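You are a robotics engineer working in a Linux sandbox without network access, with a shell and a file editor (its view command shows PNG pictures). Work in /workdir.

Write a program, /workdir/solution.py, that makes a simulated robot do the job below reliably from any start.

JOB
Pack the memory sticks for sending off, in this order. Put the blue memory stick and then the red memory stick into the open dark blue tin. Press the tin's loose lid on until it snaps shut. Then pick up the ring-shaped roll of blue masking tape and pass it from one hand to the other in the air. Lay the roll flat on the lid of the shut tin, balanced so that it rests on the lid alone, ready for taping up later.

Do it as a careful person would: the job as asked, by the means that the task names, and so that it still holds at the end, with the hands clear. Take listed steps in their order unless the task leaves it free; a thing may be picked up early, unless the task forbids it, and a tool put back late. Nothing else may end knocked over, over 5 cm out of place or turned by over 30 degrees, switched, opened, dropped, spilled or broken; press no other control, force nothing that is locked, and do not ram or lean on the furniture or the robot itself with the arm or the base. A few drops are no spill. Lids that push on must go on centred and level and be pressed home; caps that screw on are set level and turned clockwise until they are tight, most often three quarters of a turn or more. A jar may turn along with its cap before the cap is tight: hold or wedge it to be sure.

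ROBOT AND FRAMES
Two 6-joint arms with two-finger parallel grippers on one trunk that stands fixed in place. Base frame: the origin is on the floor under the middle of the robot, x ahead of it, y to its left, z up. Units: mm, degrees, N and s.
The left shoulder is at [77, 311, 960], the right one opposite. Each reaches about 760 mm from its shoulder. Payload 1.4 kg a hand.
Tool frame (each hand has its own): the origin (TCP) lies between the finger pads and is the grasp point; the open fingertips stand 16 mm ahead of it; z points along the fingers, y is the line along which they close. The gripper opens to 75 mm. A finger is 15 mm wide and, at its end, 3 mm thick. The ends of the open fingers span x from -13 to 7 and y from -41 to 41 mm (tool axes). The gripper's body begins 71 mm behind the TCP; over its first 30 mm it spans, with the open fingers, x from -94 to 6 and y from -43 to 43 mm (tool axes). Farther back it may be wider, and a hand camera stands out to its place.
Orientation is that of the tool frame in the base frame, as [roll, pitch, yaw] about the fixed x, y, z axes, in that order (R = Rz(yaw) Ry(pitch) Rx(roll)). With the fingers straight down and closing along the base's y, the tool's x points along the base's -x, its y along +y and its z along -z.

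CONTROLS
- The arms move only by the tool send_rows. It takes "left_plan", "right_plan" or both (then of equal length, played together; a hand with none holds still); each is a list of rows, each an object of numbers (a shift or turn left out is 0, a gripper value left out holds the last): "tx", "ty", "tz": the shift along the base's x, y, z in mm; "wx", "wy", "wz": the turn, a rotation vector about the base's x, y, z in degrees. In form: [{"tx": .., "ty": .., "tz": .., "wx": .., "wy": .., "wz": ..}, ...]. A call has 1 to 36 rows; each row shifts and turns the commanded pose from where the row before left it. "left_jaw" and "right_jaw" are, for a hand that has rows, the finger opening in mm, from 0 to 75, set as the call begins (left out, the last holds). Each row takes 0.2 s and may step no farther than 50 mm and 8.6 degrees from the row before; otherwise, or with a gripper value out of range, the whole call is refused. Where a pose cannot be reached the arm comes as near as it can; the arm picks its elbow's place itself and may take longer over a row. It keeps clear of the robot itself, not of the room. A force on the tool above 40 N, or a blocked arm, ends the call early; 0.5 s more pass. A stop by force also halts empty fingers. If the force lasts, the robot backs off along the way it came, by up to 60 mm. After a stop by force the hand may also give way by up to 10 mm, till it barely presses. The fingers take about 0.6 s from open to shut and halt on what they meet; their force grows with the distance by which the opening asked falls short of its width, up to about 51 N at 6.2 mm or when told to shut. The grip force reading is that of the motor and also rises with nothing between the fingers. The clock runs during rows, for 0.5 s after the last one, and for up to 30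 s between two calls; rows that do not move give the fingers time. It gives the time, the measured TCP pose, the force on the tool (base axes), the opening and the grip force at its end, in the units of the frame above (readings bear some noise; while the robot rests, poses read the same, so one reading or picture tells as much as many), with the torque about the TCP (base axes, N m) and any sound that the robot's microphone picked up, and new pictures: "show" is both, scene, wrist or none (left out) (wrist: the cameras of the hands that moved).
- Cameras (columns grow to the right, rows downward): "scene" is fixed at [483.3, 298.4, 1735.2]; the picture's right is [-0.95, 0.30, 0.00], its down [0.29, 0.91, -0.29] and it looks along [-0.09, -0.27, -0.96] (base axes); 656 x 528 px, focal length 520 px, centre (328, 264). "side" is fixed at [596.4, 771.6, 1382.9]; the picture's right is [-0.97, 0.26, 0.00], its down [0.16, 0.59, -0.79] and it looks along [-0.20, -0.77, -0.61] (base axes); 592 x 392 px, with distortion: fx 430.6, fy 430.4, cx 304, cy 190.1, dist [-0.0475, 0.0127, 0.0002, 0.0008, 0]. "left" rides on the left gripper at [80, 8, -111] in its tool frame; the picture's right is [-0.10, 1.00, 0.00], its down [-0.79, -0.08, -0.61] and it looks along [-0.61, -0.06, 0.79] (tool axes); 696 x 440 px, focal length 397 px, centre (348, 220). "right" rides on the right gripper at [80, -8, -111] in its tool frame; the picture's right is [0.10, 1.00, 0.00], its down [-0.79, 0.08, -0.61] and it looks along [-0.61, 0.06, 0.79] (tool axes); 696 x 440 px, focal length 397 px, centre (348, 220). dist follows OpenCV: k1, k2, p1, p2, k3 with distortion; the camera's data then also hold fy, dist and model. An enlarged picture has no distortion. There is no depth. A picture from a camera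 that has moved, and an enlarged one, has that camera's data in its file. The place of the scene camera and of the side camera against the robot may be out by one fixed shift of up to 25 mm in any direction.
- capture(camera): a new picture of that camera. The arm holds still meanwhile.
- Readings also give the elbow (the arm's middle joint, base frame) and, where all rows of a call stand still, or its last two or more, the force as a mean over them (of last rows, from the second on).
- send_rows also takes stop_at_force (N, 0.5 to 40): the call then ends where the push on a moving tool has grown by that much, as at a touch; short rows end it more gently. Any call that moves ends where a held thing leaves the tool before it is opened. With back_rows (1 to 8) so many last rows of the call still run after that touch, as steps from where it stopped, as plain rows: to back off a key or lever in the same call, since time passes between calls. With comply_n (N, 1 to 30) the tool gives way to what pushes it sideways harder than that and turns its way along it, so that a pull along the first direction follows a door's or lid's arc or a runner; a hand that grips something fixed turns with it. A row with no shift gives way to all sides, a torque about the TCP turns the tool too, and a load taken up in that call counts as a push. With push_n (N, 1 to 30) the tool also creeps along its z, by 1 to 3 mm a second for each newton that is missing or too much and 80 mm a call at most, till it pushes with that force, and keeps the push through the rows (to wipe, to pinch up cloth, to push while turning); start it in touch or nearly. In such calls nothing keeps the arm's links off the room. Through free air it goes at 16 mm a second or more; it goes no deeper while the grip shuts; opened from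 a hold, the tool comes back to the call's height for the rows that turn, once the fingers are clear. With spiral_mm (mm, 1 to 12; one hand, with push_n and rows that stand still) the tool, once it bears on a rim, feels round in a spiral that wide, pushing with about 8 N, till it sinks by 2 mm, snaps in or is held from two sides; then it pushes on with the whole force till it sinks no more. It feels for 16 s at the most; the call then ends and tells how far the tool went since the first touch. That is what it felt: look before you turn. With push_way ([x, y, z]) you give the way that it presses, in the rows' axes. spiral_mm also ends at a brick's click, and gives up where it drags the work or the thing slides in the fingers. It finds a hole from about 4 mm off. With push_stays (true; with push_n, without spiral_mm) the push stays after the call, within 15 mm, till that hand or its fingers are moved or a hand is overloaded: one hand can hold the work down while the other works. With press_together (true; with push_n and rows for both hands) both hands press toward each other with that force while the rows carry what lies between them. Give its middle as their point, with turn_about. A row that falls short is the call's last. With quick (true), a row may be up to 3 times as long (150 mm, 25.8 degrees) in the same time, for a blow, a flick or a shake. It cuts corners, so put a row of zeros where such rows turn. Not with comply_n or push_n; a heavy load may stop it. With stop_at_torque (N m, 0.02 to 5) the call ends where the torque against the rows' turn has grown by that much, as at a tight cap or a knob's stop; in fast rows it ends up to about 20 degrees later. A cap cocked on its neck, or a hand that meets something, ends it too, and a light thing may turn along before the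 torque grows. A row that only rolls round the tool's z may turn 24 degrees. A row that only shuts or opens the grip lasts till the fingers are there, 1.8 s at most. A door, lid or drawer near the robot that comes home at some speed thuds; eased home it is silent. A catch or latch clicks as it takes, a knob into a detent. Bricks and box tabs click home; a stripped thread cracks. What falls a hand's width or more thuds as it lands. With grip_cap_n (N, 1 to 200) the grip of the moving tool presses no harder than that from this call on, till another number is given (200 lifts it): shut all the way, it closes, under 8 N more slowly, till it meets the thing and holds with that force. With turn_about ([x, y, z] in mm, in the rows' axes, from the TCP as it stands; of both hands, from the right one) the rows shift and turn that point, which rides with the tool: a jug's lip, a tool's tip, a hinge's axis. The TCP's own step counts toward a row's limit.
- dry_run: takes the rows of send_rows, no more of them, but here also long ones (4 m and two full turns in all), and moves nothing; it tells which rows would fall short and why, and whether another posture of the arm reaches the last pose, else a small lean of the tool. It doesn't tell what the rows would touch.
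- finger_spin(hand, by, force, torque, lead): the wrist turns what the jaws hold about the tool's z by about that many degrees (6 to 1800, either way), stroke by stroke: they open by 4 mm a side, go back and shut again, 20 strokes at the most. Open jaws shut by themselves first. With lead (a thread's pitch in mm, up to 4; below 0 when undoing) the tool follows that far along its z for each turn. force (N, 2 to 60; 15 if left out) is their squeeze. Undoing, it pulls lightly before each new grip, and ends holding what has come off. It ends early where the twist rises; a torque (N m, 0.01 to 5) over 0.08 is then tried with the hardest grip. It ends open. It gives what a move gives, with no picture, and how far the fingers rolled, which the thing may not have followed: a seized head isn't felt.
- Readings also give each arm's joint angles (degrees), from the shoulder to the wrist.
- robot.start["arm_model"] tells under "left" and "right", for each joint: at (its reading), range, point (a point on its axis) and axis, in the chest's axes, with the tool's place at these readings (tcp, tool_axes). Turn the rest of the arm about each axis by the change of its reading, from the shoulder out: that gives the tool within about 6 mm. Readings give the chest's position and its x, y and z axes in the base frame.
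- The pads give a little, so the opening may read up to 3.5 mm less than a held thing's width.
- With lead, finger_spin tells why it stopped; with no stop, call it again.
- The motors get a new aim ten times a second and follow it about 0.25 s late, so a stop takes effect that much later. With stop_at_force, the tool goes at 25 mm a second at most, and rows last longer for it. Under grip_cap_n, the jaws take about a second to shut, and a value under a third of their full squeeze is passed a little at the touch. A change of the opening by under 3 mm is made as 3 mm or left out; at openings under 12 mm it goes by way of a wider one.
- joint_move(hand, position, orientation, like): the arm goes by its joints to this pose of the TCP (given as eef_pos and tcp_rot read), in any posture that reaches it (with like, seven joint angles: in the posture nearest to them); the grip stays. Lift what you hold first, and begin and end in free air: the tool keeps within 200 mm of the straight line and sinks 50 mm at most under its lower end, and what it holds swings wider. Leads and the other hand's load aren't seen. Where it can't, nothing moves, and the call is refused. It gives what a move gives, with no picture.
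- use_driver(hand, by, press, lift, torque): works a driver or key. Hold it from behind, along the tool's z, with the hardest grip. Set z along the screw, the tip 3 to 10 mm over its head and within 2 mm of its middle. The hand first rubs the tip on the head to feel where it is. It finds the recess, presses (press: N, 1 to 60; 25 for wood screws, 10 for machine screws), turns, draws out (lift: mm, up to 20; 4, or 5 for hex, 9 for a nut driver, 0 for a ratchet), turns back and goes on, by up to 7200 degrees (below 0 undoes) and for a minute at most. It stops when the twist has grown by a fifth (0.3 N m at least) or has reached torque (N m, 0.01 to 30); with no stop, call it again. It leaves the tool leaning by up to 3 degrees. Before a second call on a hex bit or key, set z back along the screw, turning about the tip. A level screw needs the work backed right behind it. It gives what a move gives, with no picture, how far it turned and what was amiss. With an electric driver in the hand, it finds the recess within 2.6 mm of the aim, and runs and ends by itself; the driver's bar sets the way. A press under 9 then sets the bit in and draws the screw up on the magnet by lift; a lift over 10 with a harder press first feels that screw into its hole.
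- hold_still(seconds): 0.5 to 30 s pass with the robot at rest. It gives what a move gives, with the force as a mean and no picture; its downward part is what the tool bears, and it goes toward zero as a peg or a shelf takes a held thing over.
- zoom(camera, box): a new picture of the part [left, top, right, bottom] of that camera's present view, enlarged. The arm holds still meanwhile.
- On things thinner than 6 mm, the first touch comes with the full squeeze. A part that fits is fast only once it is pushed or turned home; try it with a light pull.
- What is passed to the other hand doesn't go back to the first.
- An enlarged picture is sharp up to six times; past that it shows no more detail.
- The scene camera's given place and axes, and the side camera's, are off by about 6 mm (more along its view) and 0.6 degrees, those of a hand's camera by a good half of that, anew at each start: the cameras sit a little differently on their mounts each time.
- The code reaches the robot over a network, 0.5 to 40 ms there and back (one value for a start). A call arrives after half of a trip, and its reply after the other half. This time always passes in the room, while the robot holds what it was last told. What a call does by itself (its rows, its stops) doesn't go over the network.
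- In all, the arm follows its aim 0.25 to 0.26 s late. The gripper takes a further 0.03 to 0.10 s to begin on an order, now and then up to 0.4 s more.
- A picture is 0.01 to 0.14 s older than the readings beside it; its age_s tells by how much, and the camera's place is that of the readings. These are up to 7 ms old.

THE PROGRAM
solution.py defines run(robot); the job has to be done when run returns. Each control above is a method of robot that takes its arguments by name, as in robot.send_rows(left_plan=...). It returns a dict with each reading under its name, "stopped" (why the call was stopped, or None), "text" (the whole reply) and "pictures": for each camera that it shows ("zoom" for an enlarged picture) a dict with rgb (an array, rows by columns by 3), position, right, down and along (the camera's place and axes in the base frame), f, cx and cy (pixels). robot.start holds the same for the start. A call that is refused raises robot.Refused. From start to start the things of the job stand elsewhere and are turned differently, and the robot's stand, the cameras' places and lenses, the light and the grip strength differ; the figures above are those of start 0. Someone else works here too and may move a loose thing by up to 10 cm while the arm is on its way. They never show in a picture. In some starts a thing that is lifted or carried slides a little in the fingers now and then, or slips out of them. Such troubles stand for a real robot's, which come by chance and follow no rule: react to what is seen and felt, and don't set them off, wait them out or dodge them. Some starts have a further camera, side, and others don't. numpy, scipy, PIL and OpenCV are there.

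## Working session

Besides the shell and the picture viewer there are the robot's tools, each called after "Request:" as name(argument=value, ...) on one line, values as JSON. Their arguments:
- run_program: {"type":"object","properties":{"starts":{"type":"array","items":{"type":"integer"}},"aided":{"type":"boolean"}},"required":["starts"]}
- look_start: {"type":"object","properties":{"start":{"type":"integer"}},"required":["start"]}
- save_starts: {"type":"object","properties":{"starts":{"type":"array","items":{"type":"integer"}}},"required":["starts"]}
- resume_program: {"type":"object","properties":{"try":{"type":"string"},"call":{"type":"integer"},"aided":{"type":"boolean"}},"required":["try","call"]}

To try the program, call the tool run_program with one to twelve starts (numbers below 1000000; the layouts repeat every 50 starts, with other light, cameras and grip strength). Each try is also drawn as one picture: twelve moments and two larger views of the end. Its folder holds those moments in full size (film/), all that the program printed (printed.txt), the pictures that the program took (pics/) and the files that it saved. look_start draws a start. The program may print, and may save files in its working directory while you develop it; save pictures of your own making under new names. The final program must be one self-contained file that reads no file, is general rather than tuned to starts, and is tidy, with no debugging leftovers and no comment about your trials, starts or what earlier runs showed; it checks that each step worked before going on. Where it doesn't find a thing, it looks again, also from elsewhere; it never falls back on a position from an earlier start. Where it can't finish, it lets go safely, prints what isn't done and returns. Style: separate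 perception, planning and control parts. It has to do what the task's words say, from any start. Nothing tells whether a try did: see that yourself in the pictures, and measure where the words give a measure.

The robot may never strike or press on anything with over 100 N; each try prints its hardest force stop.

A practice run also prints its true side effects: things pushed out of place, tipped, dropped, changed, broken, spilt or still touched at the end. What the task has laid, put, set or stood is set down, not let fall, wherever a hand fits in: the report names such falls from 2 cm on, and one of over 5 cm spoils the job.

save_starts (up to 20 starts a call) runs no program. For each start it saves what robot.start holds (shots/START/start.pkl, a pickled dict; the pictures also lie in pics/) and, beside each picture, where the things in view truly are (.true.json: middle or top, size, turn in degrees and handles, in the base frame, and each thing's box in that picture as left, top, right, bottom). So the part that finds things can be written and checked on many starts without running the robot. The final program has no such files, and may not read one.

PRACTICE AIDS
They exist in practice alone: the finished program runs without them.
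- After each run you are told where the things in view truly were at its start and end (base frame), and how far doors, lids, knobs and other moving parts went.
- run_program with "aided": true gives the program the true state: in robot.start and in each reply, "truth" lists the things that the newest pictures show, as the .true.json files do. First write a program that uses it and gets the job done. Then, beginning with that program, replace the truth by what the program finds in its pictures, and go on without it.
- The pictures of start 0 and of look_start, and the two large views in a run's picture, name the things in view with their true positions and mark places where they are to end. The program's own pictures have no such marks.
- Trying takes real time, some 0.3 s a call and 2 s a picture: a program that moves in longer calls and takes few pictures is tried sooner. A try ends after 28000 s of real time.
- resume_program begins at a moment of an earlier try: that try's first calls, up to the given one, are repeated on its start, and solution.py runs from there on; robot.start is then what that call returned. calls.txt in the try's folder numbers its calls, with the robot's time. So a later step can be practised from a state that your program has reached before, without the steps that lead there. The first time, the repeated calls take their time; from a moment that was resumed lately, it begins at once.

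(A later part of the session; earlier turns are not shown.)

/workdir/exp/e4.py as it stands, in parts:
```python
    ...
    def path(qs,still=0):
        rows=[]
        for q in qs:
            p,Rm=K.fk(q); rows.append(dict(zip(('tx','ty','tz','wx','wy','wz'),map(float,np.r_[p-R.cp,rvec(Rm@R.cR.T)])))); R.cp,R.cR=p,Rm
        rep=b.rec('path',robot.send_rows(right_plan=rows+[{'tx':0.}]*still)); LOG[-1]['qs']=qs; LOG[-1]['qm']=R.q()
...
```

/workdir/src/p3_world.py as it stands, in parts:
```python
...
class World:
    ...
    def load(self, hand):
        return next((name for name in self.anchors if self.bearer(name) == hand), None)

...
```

```bash
cd /workdir && cat src/p2_find.py src/p3_world.py
```

```text
# ======================================================================================
# Perception: finding things roughly
# ======================================================================================

@dataclass
class Sighting:
    frame: np.ndarray
    score: float


class TopView:
    """A picture's colour maps as seen from straight above, on a level plane."""

    def __init__(self, picture, camera, hidden, area, z, cell):
        (x0, x1), (y0, y1) = area
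        self.x, self.y = np.meshgrid(np.arange(x0, x1, cell), np.arange(y0, y1, cell))
        self.eye, self.z, self.cell = camera[:3, 3], z, cell
        points = carry(inverse(camera), np.dstack([self.x, self.y, np.full_like(self.x, z)]))
        grid = (picture.project(points) - 0.5).astype(np.float32)
        self.seen = cv2.remap((hidden == 0).astype(np.float32), grid, None, cv2.INTER_NEAREST)
        self.seen[points[..., 2] < 30] = 0
        self.maps = {name: cv2.remap(values, grid, None, cv2.INTER_LINEAR)
                     for name, values in picture.maps.items()}

    def evidence(self, name, on_desk):
        """For each region of a thing's pattern: its weight and a map from -1 (against) to 1 (for)."""
        maps = self.maps
        own = maps[SHAPES[name].colour]
        if name == "roll":
            return {"face": (0.55, 2 * own - 1), "around": (0.3, 1 - 2 * own), "bore": (0.15, 1 - 2 * own)}
        around = maps["wood"] - own if on_desk else 1 - 2 * own
        if name == "lid":
            face = 1 - 2 * (maps["wood"] + maps["red"] + maps["blue"])
            return {"face": (0.3, face), "band": (0.4, 2 * maps["red"] - 1), "around": (0.3, around)}
        if name == "tin":
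            return {"face": (0.55, own + maps["red"] - maps["wood"]), "around": (0.45, around)}
        stroke = np.ones((int(3 / self.cell) * 2 + 1,) * 2, np.uint8)
        writing = cv2.morphologyEx(maps["light"], cv2.MORPH_TOPHAT, stroke)
        return {"face": (0.4, 2 * own - 1), "label": (0.2, np.minimum(6 * writing, 1) - 2 * maps["wood"]),
                "plug": (0.1, 1 - 2 * maps["wood"] - 2 * own),
                "around": (0.3, maps["wood"] - maps["red"] - maps["tape"] if on_desk else around)}

    def pattern(self, name, yaw, smear):
        """Masks of a thing's regions; smear is where its foot shows against its top."""
        size_x, size_y, _ = SHAPES[name].size
        half = int((np.hypot(size_x, size_y) / 2 + 8 + length(smear)) / self.cell)
        x, y = np.meshgrid(*[np.arange(-half, half + 1) * self.cell] * 2)
        cos, sin = np.cos(np.radians(yaw)), np.sin(np.radians(yaw))

        def local(part):
            dx, dy = x - part * smear[0], y - part * smear[1]
            return cos * dx + sin * dy, cos * dy - sin * dx

        def edge(u, v):
            if "stick" in name:
                return np.minimum(outside_by(u - 6, v, 44, 18, 2), outside_by(u + 22, v, 12, 12, 1))
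            return outside_by(u, v, size_x, size_y, SHAPES[name].radius)

        u, v = local(0)
        top = edge(u, v)
        whole = np.min([edge(*local(part)) for part in (0, 0.5, 1)], axis=0)
        regions = {"face": top < -1, "around": (whole > 1.5) & (whole < 7)}
        if name == "roll":
            regions["face"] &= top > -14
            regions["bore"] = (top < -17) & (top > -26)
        elif name == "lid":
            band = outside_by(u + 32.7, v, 14.5, 48, 0)
            regions["band"] = band < -1
            regions["face"] &= band > 2
        elif name == "tin":
            regions["face"] &= top > -12
        else:
            regions["label"] = outside_by(u - 6, v, 32, 8, 0) < 0
            regions["plug"] = regions["face"] & (u < -18)
            regions["face"] &= (u > -15) & ~regions["label"]
        return regions

    def search(self, name, allowed, count=1, on_desk=True):
        """The best places of a thing whose top lies in this plane, best first."""
        shape = SHAPES[name]
        height = shape.size[2]
        middle = np.array([self.x.mean(), self.y.mean()])
        smear = (self.eye[:2] - middle) * height / max(self.eye[2] - self.z + height, 30)
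        evidence = {region: (weight, (np.clip(values, -1, 1) * self.seen).astype(np.float32))
                    for region, (weight, values) in self.evidence(name, on_desk).items()}
        yaws = np.arange(0, shape.period, 10.0) if shape.period else np.zeros(1)
        scores = []
        for yaw in yaws:
            means = {region: cv2.filter2D(evidence[region][1], -1, mask.astype(np.float32) / max(mask.sum(), 1),
                                          borderType=cv2.BORDER_CONSTANT)
                     for region, mask in self.pattern(name, yaw, smear).items()}
            total = sum(evidence[region][0] * mean for region, mean in means.items())
            scores.append(0.7 * total + 0.3 * np.minimum(means["face"], means["around"]))
        scores = np.array(scores)
        peaks = np.where(allowed(self.x, self.y), scores.max(0), -1)
        sightings = []
        for _ in range(count):
            row, column = np.unravel_index(peaks.argmax(), peaks.shape)
            x, y, k = self.x[row, column], self.y[row, column], scores[:, row, column].argmax()
            before, best, after = scores[[k - 1, k, (k + 1) % len(yaws)], row, column]
            yaw = yaws[k] + 5 * (before - after) / min(before - 2 * best + after, -1e-6)
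            sightings.append(Sighting(flat_pose(x, y, self.z - height, yaw), float(peaks[row, column])))
            peaks[np.hypot(self.x - x, self.y - y) < 40] = -1
        return sightings


# ======================================================================================
# Perception: measuring things exactly
# ======================================================================================

# Spreads of a thing's pose (x, y, z and the turns about them).
ROUGH = np.array([40, 40, 0.1, 0.1, 0.1, 30])       # flat, but otherwise hardly known
NUDGED = np.array([2, 2, 0, 0, 0, 2.5])             # it may have been touched
LOOSE = np.array([2, 2, 2, 3, 3, 3])                # between the fingers, or not surely flat


@dataclass
class Fit:
    """A thing's pose in a camera's frame, and what its lines in the picture tell about that pose."""
    view: np.ndarray
    information: np.ndarray
    gradient: np.ndarray
    count: int              # points of its lines that were found where they belong
    support: float          # their share of those that should show


def thing_lines(picture, name, view):
    shape = SHAPES[name]
    lines = [(*picture.line_in_view(line, view), line.kind, shape.colour, line.spread) for line in shape.lines]
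    if shape.outline:
        lines.append((*picture.silhouette(shape.body, view), "border", shape.colour, 0.15))
    return lines


def finger_lines(picture, opening, view):
    lines = []
    for side in (-1, 1):
        points, across = picture.silhouette(finger_end(side, opening), view, 2.0)
        lines.append((points[points[:, 2] > -2], across[points[:, 2] > -2], "border", "black", 0.05))
    return lines


def weigh_matches(picture, view, matches, scale):
    """Robust normal equations for a nudge of view; each line may lie a little off as a whole."""
    information, gradient, count = np.zeros((6, 6)), np.zeros(6), 0
    for points, across, targets, spread in matches:
        seen = carry(view, points)
        misses = ((targets - picture.project(seen)) * across).sum(1)
        zoom = picture.focal[0] / seen[:, 2:]
        push = zoom * np.c_[across, -(across * seen[:, :2]).sum(1) / seen[:, 2]]
        slopes = np.c_[push, np.radians(np.cross(seen - view[:3, 3], push)), np.ones(len(seen))]
        weights = 1 / (1 + (misses / scale) ** 2) ** 2 / max(1, len(seen) / 40) / (0.3 + spread) ** 2
        normal, pull = slopes.T @ (weights[:, None] * slopes), slopes.T @ (weights * misses)
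        firmness = normal[6, 6] + 1 / ((spread * zoom.mean()) ** 2 + 0.15 ** 2)
        information += normal[:6, :6] - np.outer(normal[:6, 6], normal[:6, 6]) / firmness
        gradient += pull[:6] - normal[:6, 6] * pull[6] / firmness
        count += int((np.abs(misses - pull[6] / firmness) < 1 + spread * zoom.mean()).sum())
    return information, gradient, count


def fit_lines(picture, lines_at, hidden, start, expected, covariance, reach):
    """Moves a model from start till its lines lie on those in the picture."""
    view, firmness = start, np.linalg.inv(covariance + 1e-4 * np.eye(6))
    for reach in np.geomspace(max(reach, 3), 2.5, 5):
        matches, due = [], 0
        for points, across, kind, colour, spread in lines_at(view):
            pixels = picture.project(carry(view, points))
            shown = picture.shows(pixels, hidden)
            if shown.sum() >= 5:
                targets, found = picture.seek(pixels[shown], across[shown], reach, kind, colour)
                due += shown.sum()
                if found.any():
                    matches.append((points[shown][found], across[shown][found], targets[found], spread))
        for scale in reach * np.array([1, 0.7, 0.5, 0.4]):
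            information, gradient, _ = weigh_matches(picture, view, matches, scale)
            view = nudged(view, np.linalg.solve(information + firmness,
                                                gradient + firmness @ difference(expected, view)))
    information, gradient, count = weigh_matches(picture, view, matches, 1.0)
    return Fit(view, information, gradient, count, count / max(due, 1))


class World:
    """A Kalman filter over where the things lie and how far the arms' readings and the cameras are out."""

    JOINTS = np.array([1.0, 1.5, 2.5, 3.0, 1.5, 2.5])       # error of the joint readings
    DRIFT = np.array([0.12, 0.12, 0.15, 0.4, 0.3, 0.4])     # its change from one posture to another
    WOBBLE = np.array([1.4, 1.4, 1.4, 0.4, 0.4, 0.4])       # error of the tool that changes as it moves
    HAND_MOUNT = np.array([4, 4, 4, 0.4, 0.4, 0.4])         # error of a camera's given place
    FIXED_MOUNT = np.array([18, 18, 18, 0.7, 0.7, 0.7])

    def __init__(self, start):
        chest = np.array(start["chest position"])
        self.kinematics = {hand: Kinematics(start["arm_model"][hand], chest) for hand in HANDS}
        self.fixed_cameras = [camera for camera in ("scene", "side") if camera in start["pictures"]]
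        spreads = {"desk": [5.0], **{name: ROUGH for name in SHAPES}}
        spreads.update({(camera, "mount"): self.FIXED_MOUNT for camera in self.fixed_cameras})
        for hand in HANDS:
            spreads.update({(hand, "joints"): self.JOINTS, (hand, "wobble"): self.WOBBLE,
                            (hand, "mount"): self.HAND_MOUNT})
        ends = np.cumsum([len(spread) for spread in spreads.values()])
        self.part = {key: slice(end - len(spreads[key]), end) for key, end in zip(spreads, ends)}
        self.state = np.zeros(ends[-1])
        self.covariance = np.diag(np.concatenate(list(spreads.values())) ** 2)
        self.anchors = {}       # for each thing: what bears it (the desk, a hand, the tin) and its pose there
        self.readings, self.joints, self.openings, self.elbows = {}, {}, {}, {}
        self.note(start)
        self.measured_at = dict(self.joints)
        self.mounts = {camera: Picture(start["pictures"][camera]).pose for camera in (*HANDS, *self.fixed_cameras)}
        for hand in HANDS:
            self.mounts[hand] = inverse(self.readings[hand]) @ self.mounts[hand]
            self._bound_errors(hand)

    def _bound_errors(self, hand):
        """The joints' errors largely cancel at the fingertips, which lie within millimetres of their reading."""
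        arm = self.kinematics[hand]
        joints = arm.joints_for(tool_pose(arm.base + (420, 0, NOMINAL_DESK_Z), 0, 15))
        near = Fit(arm.forward(joints), np.diag([1, 1, 1, 0, 0, 0]) / 4.0 ** 2, np.zeros(6), 0, 1.0)
        self.absorb(lambda state: arm.forward(joints + self._value((hand, "joints"), state)), near)

    def note(self, reply):
        for hand in HANDS:
            rotation = Rotation.from_euler("xyz", reply[f"{hand}_tcp_rot"], degrees=True).as_matrix()
            self.joints[hand] = np.array(reply[f"{hand}_joint angles"])[Kinematics.MOVING]
            self.note_reading(hand, pose(reply[f"{hand}_eef_pos"], rotation))
            self.openings[hand] = reply[f"{hand}_opening"]
            self.elbows[hand] = np.array(reply[f"{hand}_elbow"])

    def note_reading(self, hand, reading):
        self.readings[hand] = reading
        joints = self.kinematics[hand].joints_for(reading)
        if joints is not None:
            self.joints[hand] = joints

    def _value(self, key, state=None):
        return (self.state if state is None else state)[self.part[key]]

    def desk(self, state=None):
        return NOMINAL_DESK_Z + self._value("desk", state)[0]

    def tool(self, hand, state=None):
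        frame = self.kinematics[hand].forward(self.joints[hand] + self._value((hand, "joints"), state))
        return nudged(frame, self._value((hand, "wobble"), state))

    def joints_for(self, hand, tool):
        """The joint readings at which the tool truly has this pose; None if it is too far away."""
        joints = self.kinematics[hand].joints_for(nudged(tool, -self._value((hand, "wobble"))))
        return None if joints is None else joints - self._value((hand, "joints"))

    def slack(self, hand, tool):
        joints = self.joints_for(hand, tool)
        return -99.0 if joints is None else self.kinematics[hand].room(joints)

    def mount(self, camera, state=None):
        return nudged(self.mounts[camera], self._value((camera, "mount"), state))

    def camera(self, camera, state=None):
        mount = self.mount(camera, state)
        return self.tool(camera, state) @ mount if camera in HANDS else mount

    def frame(self, name, state=None):
        """The pose of the desk's top, of a hand or of a thing."""
        if name == "desk":
            return pose((0, 0, self.desk(state)))
        if name in HANDS:
            return self.tool(name, state)
        return self.frame(self.bearer(name), state) @ self.on_bearer(name, state)

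    def bearer(self, name):
        return self.anchors[name][0] if name in self.anchors else None

    def on_bearer(self, name, state=None):
        return nudged(self.anchors[name][1], self._value(name, state))

    def load(self, hand):
        return next((name for name in self.anchors if self.bearer(name) == hand), None)

    def put(self, name, frame, bearer, spread):
        """Begins anew with a thing at this pose."""
        self.anchors[name] = bearer, inverse(self.frame(bearer)) @ frame
        part = self.part[name]
        self.state[part] = self.covariance[part, :] = self.covariance[:, part] = 0
        self.loosen(name, spread)

    def forget(self, name):
        for other in [other for other in self.anchors if self.bearer(other) == name]:
            self.forget(other)
        self.anchors.pop(name, None)

    def loosen(self, key, spread):
        self.covariance[self.part[key], self.part[key]] += np.diag(np.square(spread))

    def allow_for_motion(self):
        """What was learned about an arm fades as its posture changes."""
        for hand in HANDS:
            way = np.abs(self.joints[hand] - self.measured_at[hand]).max()
            if way > 0.2:
                kept, part = 0.93 * np.exp(-way / 25), self.part[hand, "wobble"]
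                self.state[part] *= kept
                self.covariance[part, :] *= kept
                self.covariance[:, part] *= kept
                self.loosen((hand, "wobble"), self.WOBBLE * np.sqrt(1 - kept ** 2))
                self.loosen((hand, "joints"), self.DRIFT * np.sqrt(min(way, 90) / 60))
                self.measured_at[hand] = self.joints[hand]

    def view_of(self, name, camera):
        return lambda state: inverse(self.camera(camera, state)) @ self.frame(name, state)

    @staticmethod
    def _slopes(view_at, state):
        view = view_at(state)
        return np.array([difference(view_at(state + 0.01 * unit), view) / 0.01 for unit in np.eye(len(state))]).T

    def expect(self, view_at):
        """The pose that view_at gives for the present state, and its covariance."""
        slopes = self._slopes(view_at, self.state)
        return view_at(self.state), slopes @ self.covariance @ slopes.T

    def surprise(self, view_at, fit):
        """By how many standard deviations a fit departs from what was expected."""
        view, covariance = self.expect(view_at)
        information = fit.information + 1e-4 * np.eye(6)
        pull = fit.gradient - fit.information @ difference(view, fit.view)
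        return np.sqrt(abs(pull @ np.linalg.solve(information + information @ covariance @ information, pull)))

    def absorb(self, view_at, fit):
        state = self.state
        for _ in range(2):
            slopes = self._slopes(view_at, state)
            miss = difference(view_at(state), fit.view) + slopes @ (self.state - state)
            spread = self.covariance @ slopes.T
            gain = spread @ np.linalg.inv(np.eye(6) + fit.information @ slopes @ spread)
            state = self.state + gain @ (fit.gradient - fit.information @ miss)
        covariance = self.covariance - gain @ fit.information @ spread.T
        self.state, self.covariance = state, (covariance + covariance.T) / 2
```

```bash
cd /workdir && cat src/p4_eyes.py src/p6_arm.py exp/dev.py exp/e8.py bx.sh
```

```text
# ======================================================================================
# Perception: looking
# ======================================================================================

WORK_AREA = ((220, 780), (-500, 520))       # x and y range in which things are sought


class View:
    """One picture, and the measuring of things in it."""

    def __init__(self, world, camera, picture):
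        self.world, self.camera, self.picture = world, camera, picture
        if camera in HANDS:
            world.note_reading(camera, picture.pose @ inverse(world.mounts[camera]))
        world.allow_for_motion()

    def _cover(self, parts, margin=3):
        to_camera = inverse(self.world.camera(self.camera))
        return self.picture.cover([carry(to_camera, part) for part in parts], margin)

    def _robot_parts(self):
        world, parts = self.world, []
        joint = box(*[(-45, 45)] * 3)
        for hand in HANDS:
            tool = world.tool(hand)
            parts += [carry(tool, part) for part in gripper_parts(world.openings[hand])]
            if hand != self.camera:
                wrist = carry(tool, world.kinematics[hand].wrist)
                parts += [carry(tool, CAMERA_BOX), np.vstack([joint + wrist, joint + wrist + (0, 0, 70),
                                                              joint + world.elbows[hand]])]
        return parts

    def hidden(self, name):
        """Mask of where the robot or a nearer thing would hide this thing."""
        world = self.world
        eye = world.camera(self.camera)[:3, 3]

        def distance(thing):
            return length(carry(world.frame(thing), (0, 0, SHAPES[thing].size[2])) - eye)

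        packed = name in STICKS and world.bearer(name) == "tin"
        nearer = [other for other in world.anchors if other != name and not (packed and other == "tin")
                  and not (other in STICKS and world.bearer(other) == "tin")
                  and (world.bearer(other) in HANDS or world.bearer(other) == name or distance(other) < distance(name))
                  and world.bearer(name) != other]
        mask = self._cover(self._robot_parts() + [carry(world.frame(other), SHAPES[other].body) for other in nearer])
        if packed:
            mask |= cv2.dilate(1 - self._cover([carry(world.frame("tin"), TIN_MOUTH)], 0), np.ones((5, 5), np.uint8))
        return mask

    def shows(self, name):
        """The share of a thing that should be in plain sight."""
        points = carry(self.world.view_of(name, self.camera)(None), SHAPES[name].body)
        return (self.picture.shows(self.picture.project(points), self.hidden(name)) & (points[:, 2] > 30)).mean()

    def measure_fingers(self):
        """Learns from the fingertips where the camera sits on the hand."""
        world, picture = self.world, self.picture

        def view_at(state):
            return inverse(world.mount(self.camera, state))

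        expected, covariance = world.expect(view_at)
        fit = fit_lines(picture, lambda view: finger_lines(picture, world.openings[self.camera], view),
                        np.zeros(picture.rgb.shape[:2], np.uint8), expected, expected, covariance,
                        min(8 * np.sqrt(np.trace(covariance[:3, :3])), 24))
        if fit.support > 0.7:
            world.absorb(view_at, fit)
        return fit.support > 0.7

    def top_view(self, height, cell):
        """The work area from above, at a height over the desk."""
        return TopView(self.picture, self.world.camera(self.camera), self._cover(self._robot_parts()),
                       WORK_AREA, self.world.desk() + height, cell)

    def sight(self, name, radius):
        """The best rough match of a thing in its own plane, within radius of where it is believed to be."""
        world, shape = self.world, SHAPES[name]
        frame, half = world.frame(name), radius + shape.size[0] / 2 + 20
        top = TopView(self.picture, inverse(frame) @ world.camera(self.camera), self.hidden(name),
                      [(-half, half)] * 2, shape.size[2], 1.0 if half < 120 else 1.5)
        best, = top.search(name, lambda x, y: np.hypot(x, y) < radius, on_desk=world.bearer(name) == "desk")
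        yaw = wrap(yaw_of(best.frame), shape.period) if shape.period else 0
        return Sighting(frame @ flat_pose(*best.frame[:3, 3], yaw), best.score)

    def fit(self, name, start=None, extra=np.zeros(6)):
        """Fits a thing's lines, beginning where it is believed to be or at another pose, with extra spread."""
        world, picture = self.world, self.picture
        to_camera = inverse(world.camera(self.camera))
        expected, covariance = world.expect(world.view_of(name, self.camera))
        doubt = np.sqrt(np.trace(covariance[:3, :3])) + np.radians(np.sqrt(np.trace(covariance[3:, 3:]))) * 30
        if start is not None:
            expected, doubt = to_camera @ start, 2.0
        axes = np.kron(np.eye(2), (to_camera @ world.frame(name))[:3, :3]) * extra
        reach = min(2 * doubt, 7) * picture.focal[0] / max(expected[2, 3], 50)
        return fit_lines(picture, lambda view: thing_lines(picture, name, view), self.hidden(name),
                         expected, expected, covariance + axes @ axes.T, reach)

    def measure(self, name, radius=0, least_score=0.3):
        """Measures a thing where it is believed to be or, with a radius, that far around; tells if it was there."""
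        world, view_at = self.world, self.world.view_of(name, self.camera)
        fit = self.fit(name)
        if radius:
            sighting = self.sight(name, radius)
            if sighting.score > least_score:
                other = self.fit(name, sighting.frame, ROUGH)
                fit = other if other.support * other.count > 1.1 * fit.support * fit.count else fit
        if fit.support < 0.6 or fit.count < 20:
            return False
        if world.surprise(view_at, fit) > 6:
            if world.bearer(name) in HANDS:
                world.loosen(name, 3 * LOOSE)
            else:
                world.loosen(name, ROUGH)
                if world.surprise(view_at, fit) > 7:
                    world.loosen(name, 3 * LOOSE)
        world.absorb(view_at, fit)
        return True


class Eyes:
    """Takes pictures and keeps the world's estimate up to date."""

    CANDIDATE, CERTAIN = 0.25, 0.55     # scores of a rough match that is worth a closer look, and of that look

    def __init__(self, robot, world):
        self.robot, self.world = robot, world

    def view(self, camera):
        return View(self.world, camera, Picture(self.robot.capture(camera=camera)["pictures"][camera]))

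    def enlarge(self, view, frame, radius):
        """A closer view of what lies within radius of a pose."""
        picture = view.picture
        point = carry(inverse(self.world.camera(view.camera)), frame[:3, 3])
        size = np.array([picture.width, picture.height])
        half = np.minimum(max(radius * picture.focal[0] / point[2] / picture.height, 1 / 12), 0.5) * size
        middle = np.clip(picture.project(point), half, size - half)
        corners = np.r_[middle - half, middle + half].round().astype(int).tolist()
        reply = self.robot.zoom(camera=view.camera, box=corners)
        return View(self.world, view.camera, Picture(reply["pictures"]["zoom"], picture.wood))

    def find(self, name, view):
        """Seeks a thing all over the desk in a picture and checks the best matches from close up."""
        world, shape = self.world, SHAPES[name]
        others = [world.frame(other) for other in world.anchors
                  if other != name and world.bearer(other) == "desk" and name not in STICKS]

        def unclaimed(x, y):
            return np.all([np.hypot(x - other[0, 3], y - other[1, 3]) > 25 for other in others] + [x > 0], axis=0)

        for candidate in view.top_view(shape.size[2], 2.0).search(name, unclaimed, 4):
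            if candidate.score < self.CANDIDATE:
                break
            world.put(name, candidate.frame, "desk", ROUGH)
            close = self.enlarge(view, candidate.frame, shape.size[0] / 2 + 30)
            sighting = close.sight(name, 12)
            fit = close.fit(name, sighting.frame)
            if sighting.score > self.CANDIDATE and (sighting.score + fit.support) / 2 > 0.65:
                world.put(name, sighting.frame, "desk", ROUGH)
                world.absorb(world.view_of(name, view.camera), fit)
                return True
        world.forget(name)
        return False

    def bare_desk(self):
        """A function that tells whether points lie over desk that is seen to be bare."""
        tops = [self.view(camera).top_view(0, 2.0) for camera in self.world.fixed_cameras]
        bare = np.max([top.maps["wood"] * top.seen for top in tops], axis=0) > 0.5
        corner = np.array(WORK_AREA)[:, 0]

        def is_bare(points):
            columns, rows = np.clip((points[:, :2] - corner) / 2, 0, np.array(bare.shape[::-1]) - 1).astype(int).T
            return bare[rows, columns]

        return is_bare


# ======================================================================================
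# Control: one arm
# ======================================================================================

class Arm:
    """Brings a hand to true poses, making up for the readings' errors and the joints' friction."""

    FRICTION = np.array([0.25, 0.78, 0.6, 0.35, 0.2, 0.3])      # degrees by which a joint trails
    SHAKE = 2.2 * FRICTION * (1, 1, -1, 1, 1, 1)

    def __init__(self, robot, world, hand):
        self.robot, self.world, self.hand = robot, world, hand
        self.kinematics = world.kinematics[hand]
        self.command = world.readings[hand]     # where the tool would be read without friction
        self.reply = None

    @property
    def tool(self):
        return self.world.tool(self.hand)

    @property
    def opening(self):
        return self.world.openings[self.hand]

    def send(self, commands, opening=None, **options):
        """Plays a list of commanded poses, and tells whether it got to the end."""
        steps = []
        for command in commands:
            way = difference(command, self.command)
            for left in range(int(max(length(way[:3]) / 48, length(way[3:]) / 8.3)) + 1, 0, -1):
                steps.append(np.round(difference(command, self.command) / left, 1))
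                self.command = nudged(self.command, steps[-1])
        for first in range(0, len(steps), 36):
            rows = [dict(zip(("tx", "ty", "tz", "wx", "wy", "wz"), step.tolist())) for step in steps[first:first + 36]]
            if opening is not None:
                options[f"{self.hand}_jaw"] = float(opening)
            self.reply = self.robot.send_rows(**{f"{self.hand}_plan": rows}, **options)
            self.world.note(self.reply)
            if self.reply["stopped"] or "out of reach" in self.reply["text"]:
                self.command = self.world.readings[self.hand]
                return False
        return True

    def joints_for(self, goal):
        joints = self.world.joints_for(self.hand, goal)
        if joints is None or self.kinematics.room(joints) < 0:
            raise StepFailed(f"the {self.hand} arm cannot reach {np.round(goal[:3, 3])}")
        return joints

    def path_to(self, goal, pace):
        """Commands that lead the joints evenly to a true pose, each ahead by its friction."""
        now, forward = self.world.joints[self.hand], self.kinematics.forward
        way = self.joints_for(goal) - now
        told = self.kinematics.joints_for(self.command)
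        lead = np.where(np.abs(way) > 0.06, np.sign(way) * self.FRICTION, 0 if told is None else told - now)
        samples = [forward(now + part * way) for part in np.linspace(0, 1, 11)]
        steps = np.array([difference(after, before) for before, after in zip(samples, samples[1:])])
        count = 15 * max(np.linalg.norm(steps[:, :3], axis=1).max() / pace,
                         np.linalg.norm(steps[:, 3:], axis=1).max() / 8)
        parts = np.linspace(0, 1, int(count) + 3)
        commands = []
        for part in parts * parts * (3 - 2 * parts):
            dip = (1 - part) * samples[0][2, 3] + part * samples[-1][2, 3] - forward(now + part * way)[2, 3]
            command = forward(now + lead + part * way)
            lifted = raised(command, max(dip, 0))
            commands.append(lifted if self.kinematics.slack(lifted) > 0 else command)
        return commands

    def move(self, goal, pace=35, opening=None, **options):
        if not self.send(self.path_to(goal, pace), opening, **options):
            raise StepFailed(f"the {self.hand} arm was stopped: {self.reply['stopped'] or 'out of reach'}")

    def settle(self, goal):
        """Shakes the joints free of their friction at a true pose; needs 10 mm of room below."""
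        joints = self.joints_for(goal)
        swings = [self.kinematics.forward(joints + self.SHAKE * size * (-1) ** k)
                  for k, size in enumerate(np.linspace(1, 0, 11))]
        if self.send(swings):
            self.command = nudged(self.command, 0.7 * difference(self.world.readings[self.hand], self.command))

    def set_jaw(self, opening, **options):
        self.send([self.command] * 4, opening, **options)


import pickle, sys
np.set_printoptions(precision=1,suppress=True,linewidth=170)
class Spy:
    def __init__(s,robot):
        s.r=robot; s.start=robot.start; s.Refused=robot.Refused; s.log=[dict(robot.start,call='start')]; s.truth={}; s.n=0; s.see(robot.start)
    def see(s,rep):
        for t in rep.get('truth') or []:
            n=t['name']; k={'tin':'tin','tin lid':'lid','masking tape':'roll'}.get(n)
            if k: s.truth[k]=t
        st=[t for t in rep.get('truth') or [] if t['name']=='memory stick']
        if st: s.truth['sticks']=st
    def __getattr__(s,name):
        f=getattr(s.r,name)
        def g(**kw):
            rep=f(**kw); s.n+=1; s.log.append(dict(rep,call=name,args=kw)); s.see(rep)
            extra=[l for l in rep['text'].split('\n') if not l.startswith(('left_','right_','clock','chest','left joints','right joints'))] if name!='capture' and name!='zoom' else []
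            if extra: print('   #',s.n,' / '.join(extra)[:400])
            return rep
        return g
    def save(s): pickle.dump(s.log,open('log.pkl','wb'))
def tr(spy,*names):
    for n in names:
        for t in (spy.truth[n] if n=='sticks' else [spy.truth[n]]): print('   TRUE',n,t['centre'],'yaw',t['yaw'],'tilt',t['tilt'],t['foot_top_z'])
def desc(F): return f"{F[:3,3]} yaw {yaw_of(F):.1f} tilt {F[:2,2]*57.3}"
def look(robot,W,h,*names,fingers=True,coarse=True):
    V=HandView(W,h,Picture(robot.capture(camera=h)['pictures'][h]))
    if fingers: V.measure_fingers()
    for n in names:
        st=None; sc=1
        if W.holder(n) is None and coarse:
            s=V.sight(n,40); sc=s.score
            dy=wrap(yaw_of(s.frame)-yaw_of(W.thing(n)),SHAPES[n].period or 1e-3); st=flat_pose(*s.frame[:3,3],yaw_of(W.thing(n))+dy)
        f=V.fit(n,st); inn=difference(W.camera(h)@f.view,W.thing(n))
        if f.support>0.5 and sc>0.3: V.absorb(n,f)
        print(f"  look {robot.n} {h} {n} sc {sc:.2f} sup {f.support:.2f}/{f.count} inn {inn} -> {desc(W.thing(n))}")
    return V
def lowest(T,opening=60): return min(carry(T,finger_end(s,opening))[:,2].min() for s in (-1,1))
def init(robot):
    W=World(robot.start)
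    for t in robot.start['truth']:
        n=t['name']; k={'tin':'tin','tin lid':'lid','masking tape':'roll','memory stick':'blue stick' if t['centre'][1]>0 else 'red stick'}.get(n)
        if k: W.put(k,flat_pose(*t['centre'][:2],750,t['yaw']+(90 if 'stick' in k else 0)),[1,1,.1,.1,.1,1])
    return W,{h:Arm(robot,W,h) for h in HANDS}
def state(A,goal): print('  at',A.robot.n,difference(A.tool,goal),'F',A.reply[A.hand+'_contact_force'],'open',A.opening,'grip',A.reply[A.hand+'_gripper_force'])
def run(robot):
    sys.stdout=open('out.txt','w'); spy=Spy(robot)
    try: experiment(spy)
    except Exception:
        import traceback; traceback.print_exc(file=sys.stdout)
    finally: spy.save(); sys.stdout.flush()
def experiment(robot):
    W=World(robot.start); E=Eyes(robot,W)
    T={}
    for t in robot.start['truth']:
        n=t['name']; k={'tin':'tin','tin lid':'lid','masking tape':'roll','memory stick':'blue stick' if t['centre'][1]>0 else 'red stick'}.get(n)
        if k: T[k]=flat_pose(*t['centre'][:2],750,t['yaw']+(90 if 'stick' in k else 0))
    for cam in ('scene','side'):
        V=View(W,cam,Picture(robot.start['pictures'][cam]))
        for n in ('roll','lid','tin','red stick','blue stick'):
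            out=[]
            for c in V.top_view(SHAPES[n].size[2],2.0).search(n,lambda x,y:x>0,3 if 'stick' in n else 2):
                if c.score<0.25: continue
                W.put(n,c.frame,'desk',ROUGH); Z=E.enlarge(V,c.frame,SHAPES[n].size[0]/2+30); s=Z.sight(n,12); f=Z.fit(n,s.frame); W.forget(n)
                ok=n in T and length((s.frame-T[n])[:2,3])<55
                robot.log[-1]['cand']=(n,c.frame,ok)
                out.append(f"{'T' if ok else 'f'} {c.score:.2f} {s.score:.2f} {f.support:.2f}/{f.count}")
            print(cam,n,' | '.join(out))
#!/bin/bash
cd /workdir; cat src/p0_head.py src/p1_shapes.py src/p2_find.py src/p3_world.py src/p4_eyes.py src/p6_arm.py exp/dev.py exp/$1.py > solution.py; python3 -c "import solution"
```

View /workdir/start0/pics/000_scene.png

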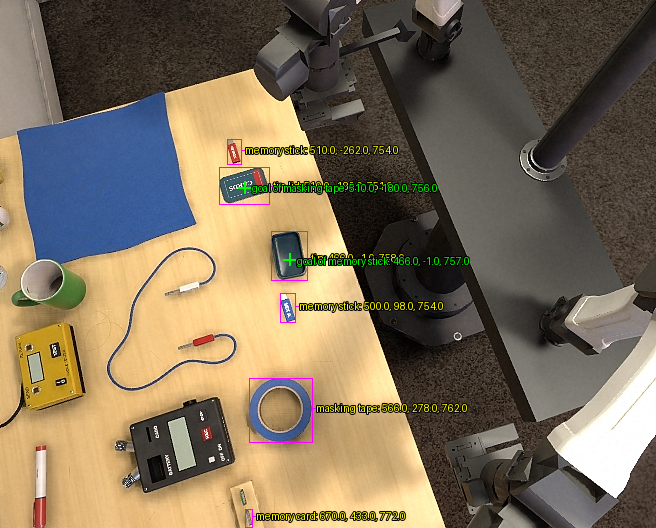

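```bash
cd /workdir && cat exp/e7.py; cat t8.py | head -30; cat t15.py; python3 -c "
import json;d=json.load(open('shots/0/pics/000_scene.true.json')) if __import__('os').path.exists('shots/0/pics/000_scene.true.json') else None
print(d)"; ls shots/0 shots/0/*
```

```text
def experiment(robot):
    W,arms=init(robot); A=arms['right']
    def shot(c):
        p=robot.start['pictures'][c]; P=Picture(p); u=P.project(carry(inverse(P.pose),carry(A.tool,[-20,0,-90]))); r=75
        robot.zoom(camera=c,box=[int(u[0]-r*1.3),int(u[1]-r),int(u[0]+r*1.3),int(u[1]+r)])
    for hd,o in ((75,75),(75,20),(-15,20)):
        A.move(tool_pose(np.array([410,-20,860.]),hd,0),opening=o); shot('side'); shot('scene')
    T=pose((500,0,930),turn((0,0,60))@turn((0,100,0))@turn((0,0,90))); print(A.kinematics.joints_for(T))
    A.move(T); shot('side'); shot('scene')
import pickle,sys,json,time
for f in ('p0_head','p1_shapes','p2_find'): exec(open(f'src/{f}.py').read())
np.set_printoptions(precision=2,suppress=True,linewidth=170)
def tname(t):
    n=t['name']
    if n=='memory stick': return 'blue stick' if t['centre'][1]>0 else 'red stick'
    return {'tin':'tin','tin lid':'lid','masking tape':'roll'}.get(n)
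def tpose(t): return flat_pose(*t['centre'][:2],750,t['yaw']+(90 if t['name']=='memory stick' else 0))
if __name__=='__main__':
  camn=sys.argv[1]
  for i in range(30):
    s=pickle.load(open(f'shots/{i}/start.pkl','rb'))
    T={tname(t):tpose(t) for c in ('scene','side') for t in json.load(open(f'shots/{i}/pics/000_{c}.true.json'))['things'] if tname(t)}
    pic=Picture(s['pictures'][camn]); hid=np.zeros((pic.height,pic.width),np.uint8); out=[]; t0=time.time(); found={}
    for n in ('roll','lid','tin','red stick','blue stick'):
        tv=TopView(pic,pic.pose,hid,((250,780),(-480,500)),750+SHAPES[n].size[2],2.0)
        def free(x,y):
            ok=np.ones(x.shape,bool)
            for m,F in found.items(): ok&=np.hypot(x-F[0,3],y-F[1,3])>45
            return ok
        r,r2=tv.search(n,free,2); d=r.frame[:2,3]-T[n][:2,3]
        if r.score>0.5: found[n]=r.frame
        out.append(f"{n[:4]} {r.score:.2f}/{r2.score:.2f} {d[0]:3.0f} {d[1]:3.0f} {wrap(yaw_of(r.frame)-yaw_of(T[n]),SHAPES[n].period or 1):4.0f}")
    print(i,'|'.join(out))
from t14 import *
G=grip(40,0); RB=SHAPES['roll'].body[::6]
def gr(a,side,p): return ring((0,0,8),a,side,p)
FLIP=pose((0,0,25),turn((180,0,0)))
for bottom in (55,70,85):
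 R=[]
 for x0 in (430,490):
  for tau in (70,80,90):
   for psi in range(60,141,10):   # azimuth of top normal; ring +x points down the slope
    F=pose((x0,0,0),turn((0,0,psi))@turn((0,tau,0))); F=shifted(F,-F[:3,2]*12.5); F=raised(F,750+bottom-carry(F,RB)[:,2].min())
    opts={}
    for h,flip in (('left',np.eye(4)),('right',FLIP)):
        o=[]
        for p in (10,20,30):
         for a in range(0,360,15):
            for sd in (1,-1):
                T=F@flip@gr(a,sd,p); sl=K[h].slack(T); low=carry(T,G)[:,2].min()-750
                if sl>8 and low>40: o.append((min(sl,30),a if h=='left' else -a%360,sd,p,low,T))
        opts[h]=o
    C=[(min(A[0],B[0])+0.01*(A[0]+B[0]),A,B) for A in opts['left'] for B in opts['right'] if abs(wrap(A[1]-B[1]))>=75]
    C.sort(key=lambda c:-c[0])
    for m,A,B in C[:60]:
        d=cKDTree(carry(A[5],G)).query(carry(B[5],G))[0].min()
        if d<35: continue
        R.append((x0,tau,round(m),psi,A[1:4],B[1:4],round(d),int(A[4]),int(B[4]),K['left'].joints_for(A[5]).astype(int),K['right'].joints_for(B[5]).astype(int))); break
 print('bottom',bottom)
 for r in sorted(R,key=lambda r:-r[2])[:7]: print(*r)
{'time_s': 0.0, 'things': [{'name': 'memory stick', 'centre': [500.0, 98.0, 754.0], 'size': [18.0, 8.0, 56.0], 'yaw': 0.0, 'tilt': 90, 'foot_top_z': [750.0, 758.0], 'box': [280, 293, 295, 322]}, {'name': 'tin', 'centre': [466.0, -1.0, 758.0], 'size': [94.0, 59.0, 17.0], 'yaw': 84.0, 'tilt': 0, 'foot_top_z': [750.0, 767.0], 'box': [271, 231, 307, 280]}, {'name': 'memory stick', 'centre': [510.0, -262.0, 754.0], 'size': [18.0, 8.0, 56.0], 'yaw': 0.0, 'tilt': 90, 'foot_top_z': [750.0, 758.0], 'box': [227, 139, 241, 164]}, {'name': 'masking tape', 'centre': [566.0, 278.0, 762.0], 'size': [112.0, 112.0, 25.0], 'yaw': -128.0, 'tilt': 0, 'foot_top_z':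 [750.0, 775.0], 'box': [249, 378, 312, 442]}, {'name': 'tin lid', 'centre': [510.0, -180.0, 751.0], 'size': [96.0, 61.0, 3.0], 'yaw': 0.0, 'tilt': 0, 'foot_top_z': [750.0, 753.0], 'box': [219, 167, 269, 204]}, {'name': 'memory card', 'centre': [670.0, 467.0, 772.0], 'size': [24.0, 2.0, 32.0], 'yaw': -90.0, 'tilt': 0, 'foot_top_z': [756.0, 788.0]}, {'name': 'memory card', 'centre': [670.0, 501.0, 772.0], 'size': [24.0, 2.0, 32.0], 'yaw': -90.0, 'tilt': 0, 'foot_top_z': [756.0, 788.0]}, {'name': 'memory card', 'centre': [670.0, 433.0, 772.0], 'size': [24.0, 2.0, 32.0], 'yaw': -90.0, 'tilt': 0, 'foot_top_z': [756.0, 788.0], 'box': [245, 509, 252, 527]}]}
shots/0/start.pkl

shots/0:
pics
start.pkl

shots/0/pics:
000_left.json
000_left.png
000_left.true.json
000_right.json
000_right.png
000_right.true.json
000_scene.json
000_scene.png
000_scene.true.json
000_side.json
000_side.png
000_side.true.json
```

```bash
cd /workdir && cat exp/e5.py; echo ------; cat exp/e6.py; echo -----; cat t14.py; echo ----; cat runs/009_start0/out.txt | cut -c1-220 | head -70
```

```text
def experiment(robot):
    W,arms=init(robot); A=arms['right']; h='right'; pitch=15
    def grasp():
        L=W.thing('lid'); T=tool_pose(L[:3,3],yaw_of(L),pitch); return raised(T,W.desk()-lowest(T))
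    A.move(raised(grasp(),80)); look(robot,W,h,'lid')
    A.move(raised(grasp(),18)); A.settle(raised(grasp(),18)); look(robot,W,h,'lid'); state(A,raised(grasp(),18))
    A.settle(raised(grasp(),18)); look(robot,W,h,'lid'); state(A,raised(grasp(),18))
    A.move(raised(grasp(),-3),pace=8); state(A,grasp()); look(robot,W,h,'lid'); state(A,grasp())
    A.set_jaw(0,grip_cap_n=20); state(A,grasp())
    W.put('lid',W.thing('lid'),[2,3,2,2,2,3],h); look(robot,W,h,'lid',fingers=False); print('in hand',desc(W.in_hand('lid')))
    W.loosen('lid',[1,1,1,2,2,2])
    A.move(raised(A.tool,70),pace=15); state(A,grasp()); look(robot,W,h,'lid',fingers=False);  print('in hand',desc(W.in_hand('lid'))); tr(robot,'lid')
    def place():
        T=W.thing('tin'); y=yaw_of(T); y=wrap(y-35,180)+35
        return flat_pose(*T[:2,3],T[2,3]+15,y)@inverse(W.in_hand('lid'))
    G=place(); A.move(shifted(G,G[:3,0]*[1,1,0]*60+[0,0,60])); look(robot,W,h,'lid','tin',fingers=False)
    A.move(raised(place(),16)); A.settle(raised(place(),16)); state(A,raised(place(),16)); look(robot,W,h,'lid','tin',fingers=False,coarse=False); state(A,raised(place(),16))
    A.settle(raised(place(),16)); look(robot,W,h,'lid','tin',fingers=False,coarse=False); state(A,raised(place(),16))
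    A.move(raised(place(),-3),pace=6); state(A,place()); W.loosen('lid',[.5,.5,.5,2,2,1]); look(robot,W,h,'lid','tin',fingers=False,coarse=False); state(A,place()); tr(robot,'lid','tin')
    G=A.tool
    for d in (6,12):
        A.send([raised(A.command,-3),raised(A.command,-6)]); state(A,place()); robot.capture(camera=h); tr(robot,'lid','tin')
    A.send([raised(A.command,12)])
    A.set_jaw(75); W.put('lid',W.thing('lid'),[2,2,2,2,2,3]); A.move(raised(G,50),pace=15); look(robot,W,h,'lid','tin',coarse=False); tr(robot,'lid','tin')
    robot.zoom(camera='side',box=[200,100,450,270])
    L=W.thing('lid'); T=tool_pose(L[:3,3],yaw_of(G)+180,10); T=raised(T,L[2,3]+3-lowest(T))
    A.move(raised(T,15),opening=0); A.settle(raised(T,15)); A.move(T,pace=6); state(A,T)
    for k in range(8):
        ok=A.send([raised(A.command,-2.5),raised(A.command,-5)]); state(A,T); robot.capture(camera=h); tr(robot,'lid')
        if not ok: break
    A.move(raised(T,60),pace=15); A.set_jaw(75); W.loosen('lid',[2,2,2,2,2,3]); look(robot,W,h,'lid','tin',coarse=False); tr(robot,'lid','tin')
------
def hover(robot,W,A,goal,hgt,*names,**kw):
    A.move(raised(goal(),hgt))
    for k in range(4):
        A.settle(raised(goal(),hgt)); look(robot,W,A.hand,*names,**kw)
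        if length(difference(A.tool,raised(goal(),hgt))[:2])<1.2: break
def experiment(robot):
    W,arms=init(robot); A=arms['right']; h='right'; pitch=15
    mode=int(robot.start['pictures']['scene']['f']*10)%3
    mode={(466,-1):0}.get(tuple(int(v) for v in robot.truth['tin']['centre'][:2]),1 if robot.truth['tin']['centre'][1]<-50 else 2); print('mode',mode)
    def tg():
        T=W.thing('tin'); return tool_pose(T[:3,3]+[0,0,5],wrap(yaw_of(T)-35,180)+35,20)
    A.move(raised(tg(),80)); look(robot,W,h,'tin'); hover(robot,W,A,tg,25,'tin'); A.move(tg(),pace=10); A.set_jaw(0,grip_cap_n=15); state(A,tg())
    W.put('tin',W.thing('tin'),[2,3,2,2,2,3],h); A.move(raised(A.tool,25),pace=15); look(robot,W,h,'tin',fingers=False)
    b=W.thing('blue stick'); spot=flat_pose(b[0,3]-70,b[1,3]-170,W.desk(),yaw_of(W.thing('tin'))+wrap(25-yaw_of(W.thing('tin')),180))
    G=spot@inverse(W.in_hand('tin')); A.move(raised(G,25),pace=20); A.move(raised(G,-3),pace=8); A.set_jaw(75)
    W.put('tin',spot,W.ROUGH); A.move(raised(G,60)); look(robot,W,h,'tin'); tr(robot,'tin')
    def grasp():
        L=W.thing('lid'); T=tool_pose(L[:3,3],wrap(yaw_of(L),180),pitch); return raised(T,L[2,3]-lowest(T)-(3 if first else 1))
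    first=True
    for off in (6,4.5,3,2,0):
        A.move(raised(grasp(),60),opening=75); look(robot,W,h,'lid',coarse=first); hover(robot,W,A,grasp,18,'lid',coarse=first)
        A.move(grasp(),pace=8); A.set_jaw(0,grip_cap_n=20); state(A,grasp()); first=False
        W.put('lid',W.thing('lid'),[2,3,2,2,2,3],h); A.move(raised(A.tool,35),pace=15); look(robot,W,h,'lid',fingers=False); W.loosen('tin',[2,2,0,0,0,2])
        def place():
            T=W.thing('tin'); y=wrap(yaw_of(T)-35,180)+35
            return flat_pose(*T[:2,3],T[2,3]+18,y)@flat_pose(off*(mode==0),off*(mode==1),0,2*off*(mode==2))@inverse(W.in_hand('lid'))
        G=place(); A.move(shifted(G,G[:3,1]*-85+[0,0,20])); look(robot,W,h,'lid','tin',fingers=False)
        hover(robot,W,A,place,14,'lid','tin',fingers=False,coarse=False)
        A.move(raised(place(),-3),pace=6); state(A,place()); G=A.tool
        A.set_jaw(75); W.put('lid',W.thing('lid'),[2,2,.5,1,1,3]); W.loosen('tin',[1,1,0,0,0,1]); A.move(raised(G,50),pace=15); look(robot,W,h,'lid','tin',coarse=False); print('OFFSET',off); tr(robot,'lid','tin')
        L=W.thing('lid'); T=tool_pose(L[:3,3],yaw_of(G)+180,5); T=raised(T,L[2,3]+3-lowest(T))
        A.move(raised(T,15),opening=0); A.settle(raised(T,15)); A.move(T,pace=6)
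        A.send([A.command]*20,push_n=22,push_way=[0,0,-1]); state(A,T); snap='snap' in A.reply['text']
        A.send([A.command]*2); state(A,T)
        A.command=W.readings[h]; A.move(raised(T,50),pace=15); state(A,raised(T,50)); A.settle(raised(T,50)); state(A,raised(T,50)); A.set_jaw(75); W.loosen('lid',[2,2,1,1,1,3]); W.loosen('tin',[2,2,0,0,0,2]); look(robot,W,h,'lid','tin',coarse=False); tr(robot,'lid','tin')
        if snap: break
-----
from t8 import *
from scipy.spatial import cKDTree
s=pickle.load(open('shots/0/start.pkl','rb')); K={h:Kinematics(s['arm_model'][h],np.array(s['chest position'])) for h in HANDS}
def box(xr,yr,zr,d=12): 
    P=np.array(list(itertools.product(*[np.linspace(a,b,int((b-a)/d)+2) for a,b in (xr,yr,zr)])))
    return P[((P==P.min(0))|(P==P.max(0))).any(1)]
def cyl(x,r,z0,z1): return np.array([(x+r*np.cos(a),r*np.sin(a),z) for a in np.arange(0,6.28,.35) for z in np.arange(z0,z1,12)])
def grip(o,cy):
    F=[np.array([(x,sd*(o/2+t),z) for z in np.arange(-70,17,8) for x in np.linspace(6,-5-0.866*(16-z),4) for t in (2+0.25*(16-z),)]) for sd in(-1,1)]
    return np.vstack(F+[box((-94,6),(-44,44),(-92,-68)),cyl(-44,32,-200,-101),box((70,100),(cy-14,cy+14),(-132,-104)),box((-10,70),(cy-5,cy+5),(-125,-110))])
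def ring(c,a,side,p):  # a: direction from centre to grip
    return tool_pose(np.array(c)+47*np.array([np.cos(np.radians(a)),np.sin(np.radians(a)),0]),a-90*side,p)
if __name__=='__main__':
  GL,GR=grip(40,8),grip(40,-8); c=(410,0,830); R=[]
  for s1,s2 in itertools.product((1,-1),repeat=2):
    for p1 in (-20,-10,0,10,20,30,40):
      tr_=cKDTree(carry(ring(c,0,s1,p1),GL))
      for p2 in (-20,-10,0,10,20,30,40):
        for phi in range(60,301,15):
            d=tr_.query(carry(ring(c,phi,s2,p2),GR))[0].min()
            if d<24: continue
            best=(-99,0)
            for a in range(0,360,10):
                A,B=ring(c,a,s1,p1),ring(c,a+phi,s2,p2)
                wa,wb=carry(A,K['left'].wrist),carry(B,K['right'].wrist)
                m=min(K['left'].slack(A),K['right'].slack(B),(wa[1]-wb[1]-90)/3)
                best=max(best,(m,a))
            if best[0]>5: R.append((round(d),s1,s2,p1,p2,phi,round(best[0]),best[1]))
  R.sort(reverse=True); print('d s1 s2 p1 p2 phi slack a')
  for r in R[:45]: print(r)
----
Traceback (most recent call last):
  File "solution.py", line 870, in run
    try: experiment(spy)
         ~~~~~~~~~~^^^^^
  File "solution.py", line 880, in experiment
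    A.move(tool_pose(np.array([450,0,860.]),hd,0),opening=o); shot('side'); shot('scene')
    ~~~~~~^^^^^^^^^^^^^^^^^^^^^^^^^^^^^^^^^^^^^^^^^^^^^^^^^^
  File "solution.py", line 809, in move
    if not self.send(self.path_to(goal, pace), opening, **options):
                     ~~~~~~~~~~~~^^^^^^^^^^^^
  File "solution.py", line 792, in path_to
    way = self.joints_for(goal) - now
          ~~~~~~~~~~~~~~~^^^^^^
  File "solution.py", line 786, in joints_for
    raise StepFailed(f"the {self.hand} arm cannot reach {np.round(goal[:3, 3])}")
<run_path>.StepFailed: the right arm cannot reach [450.   1. 876.]
```

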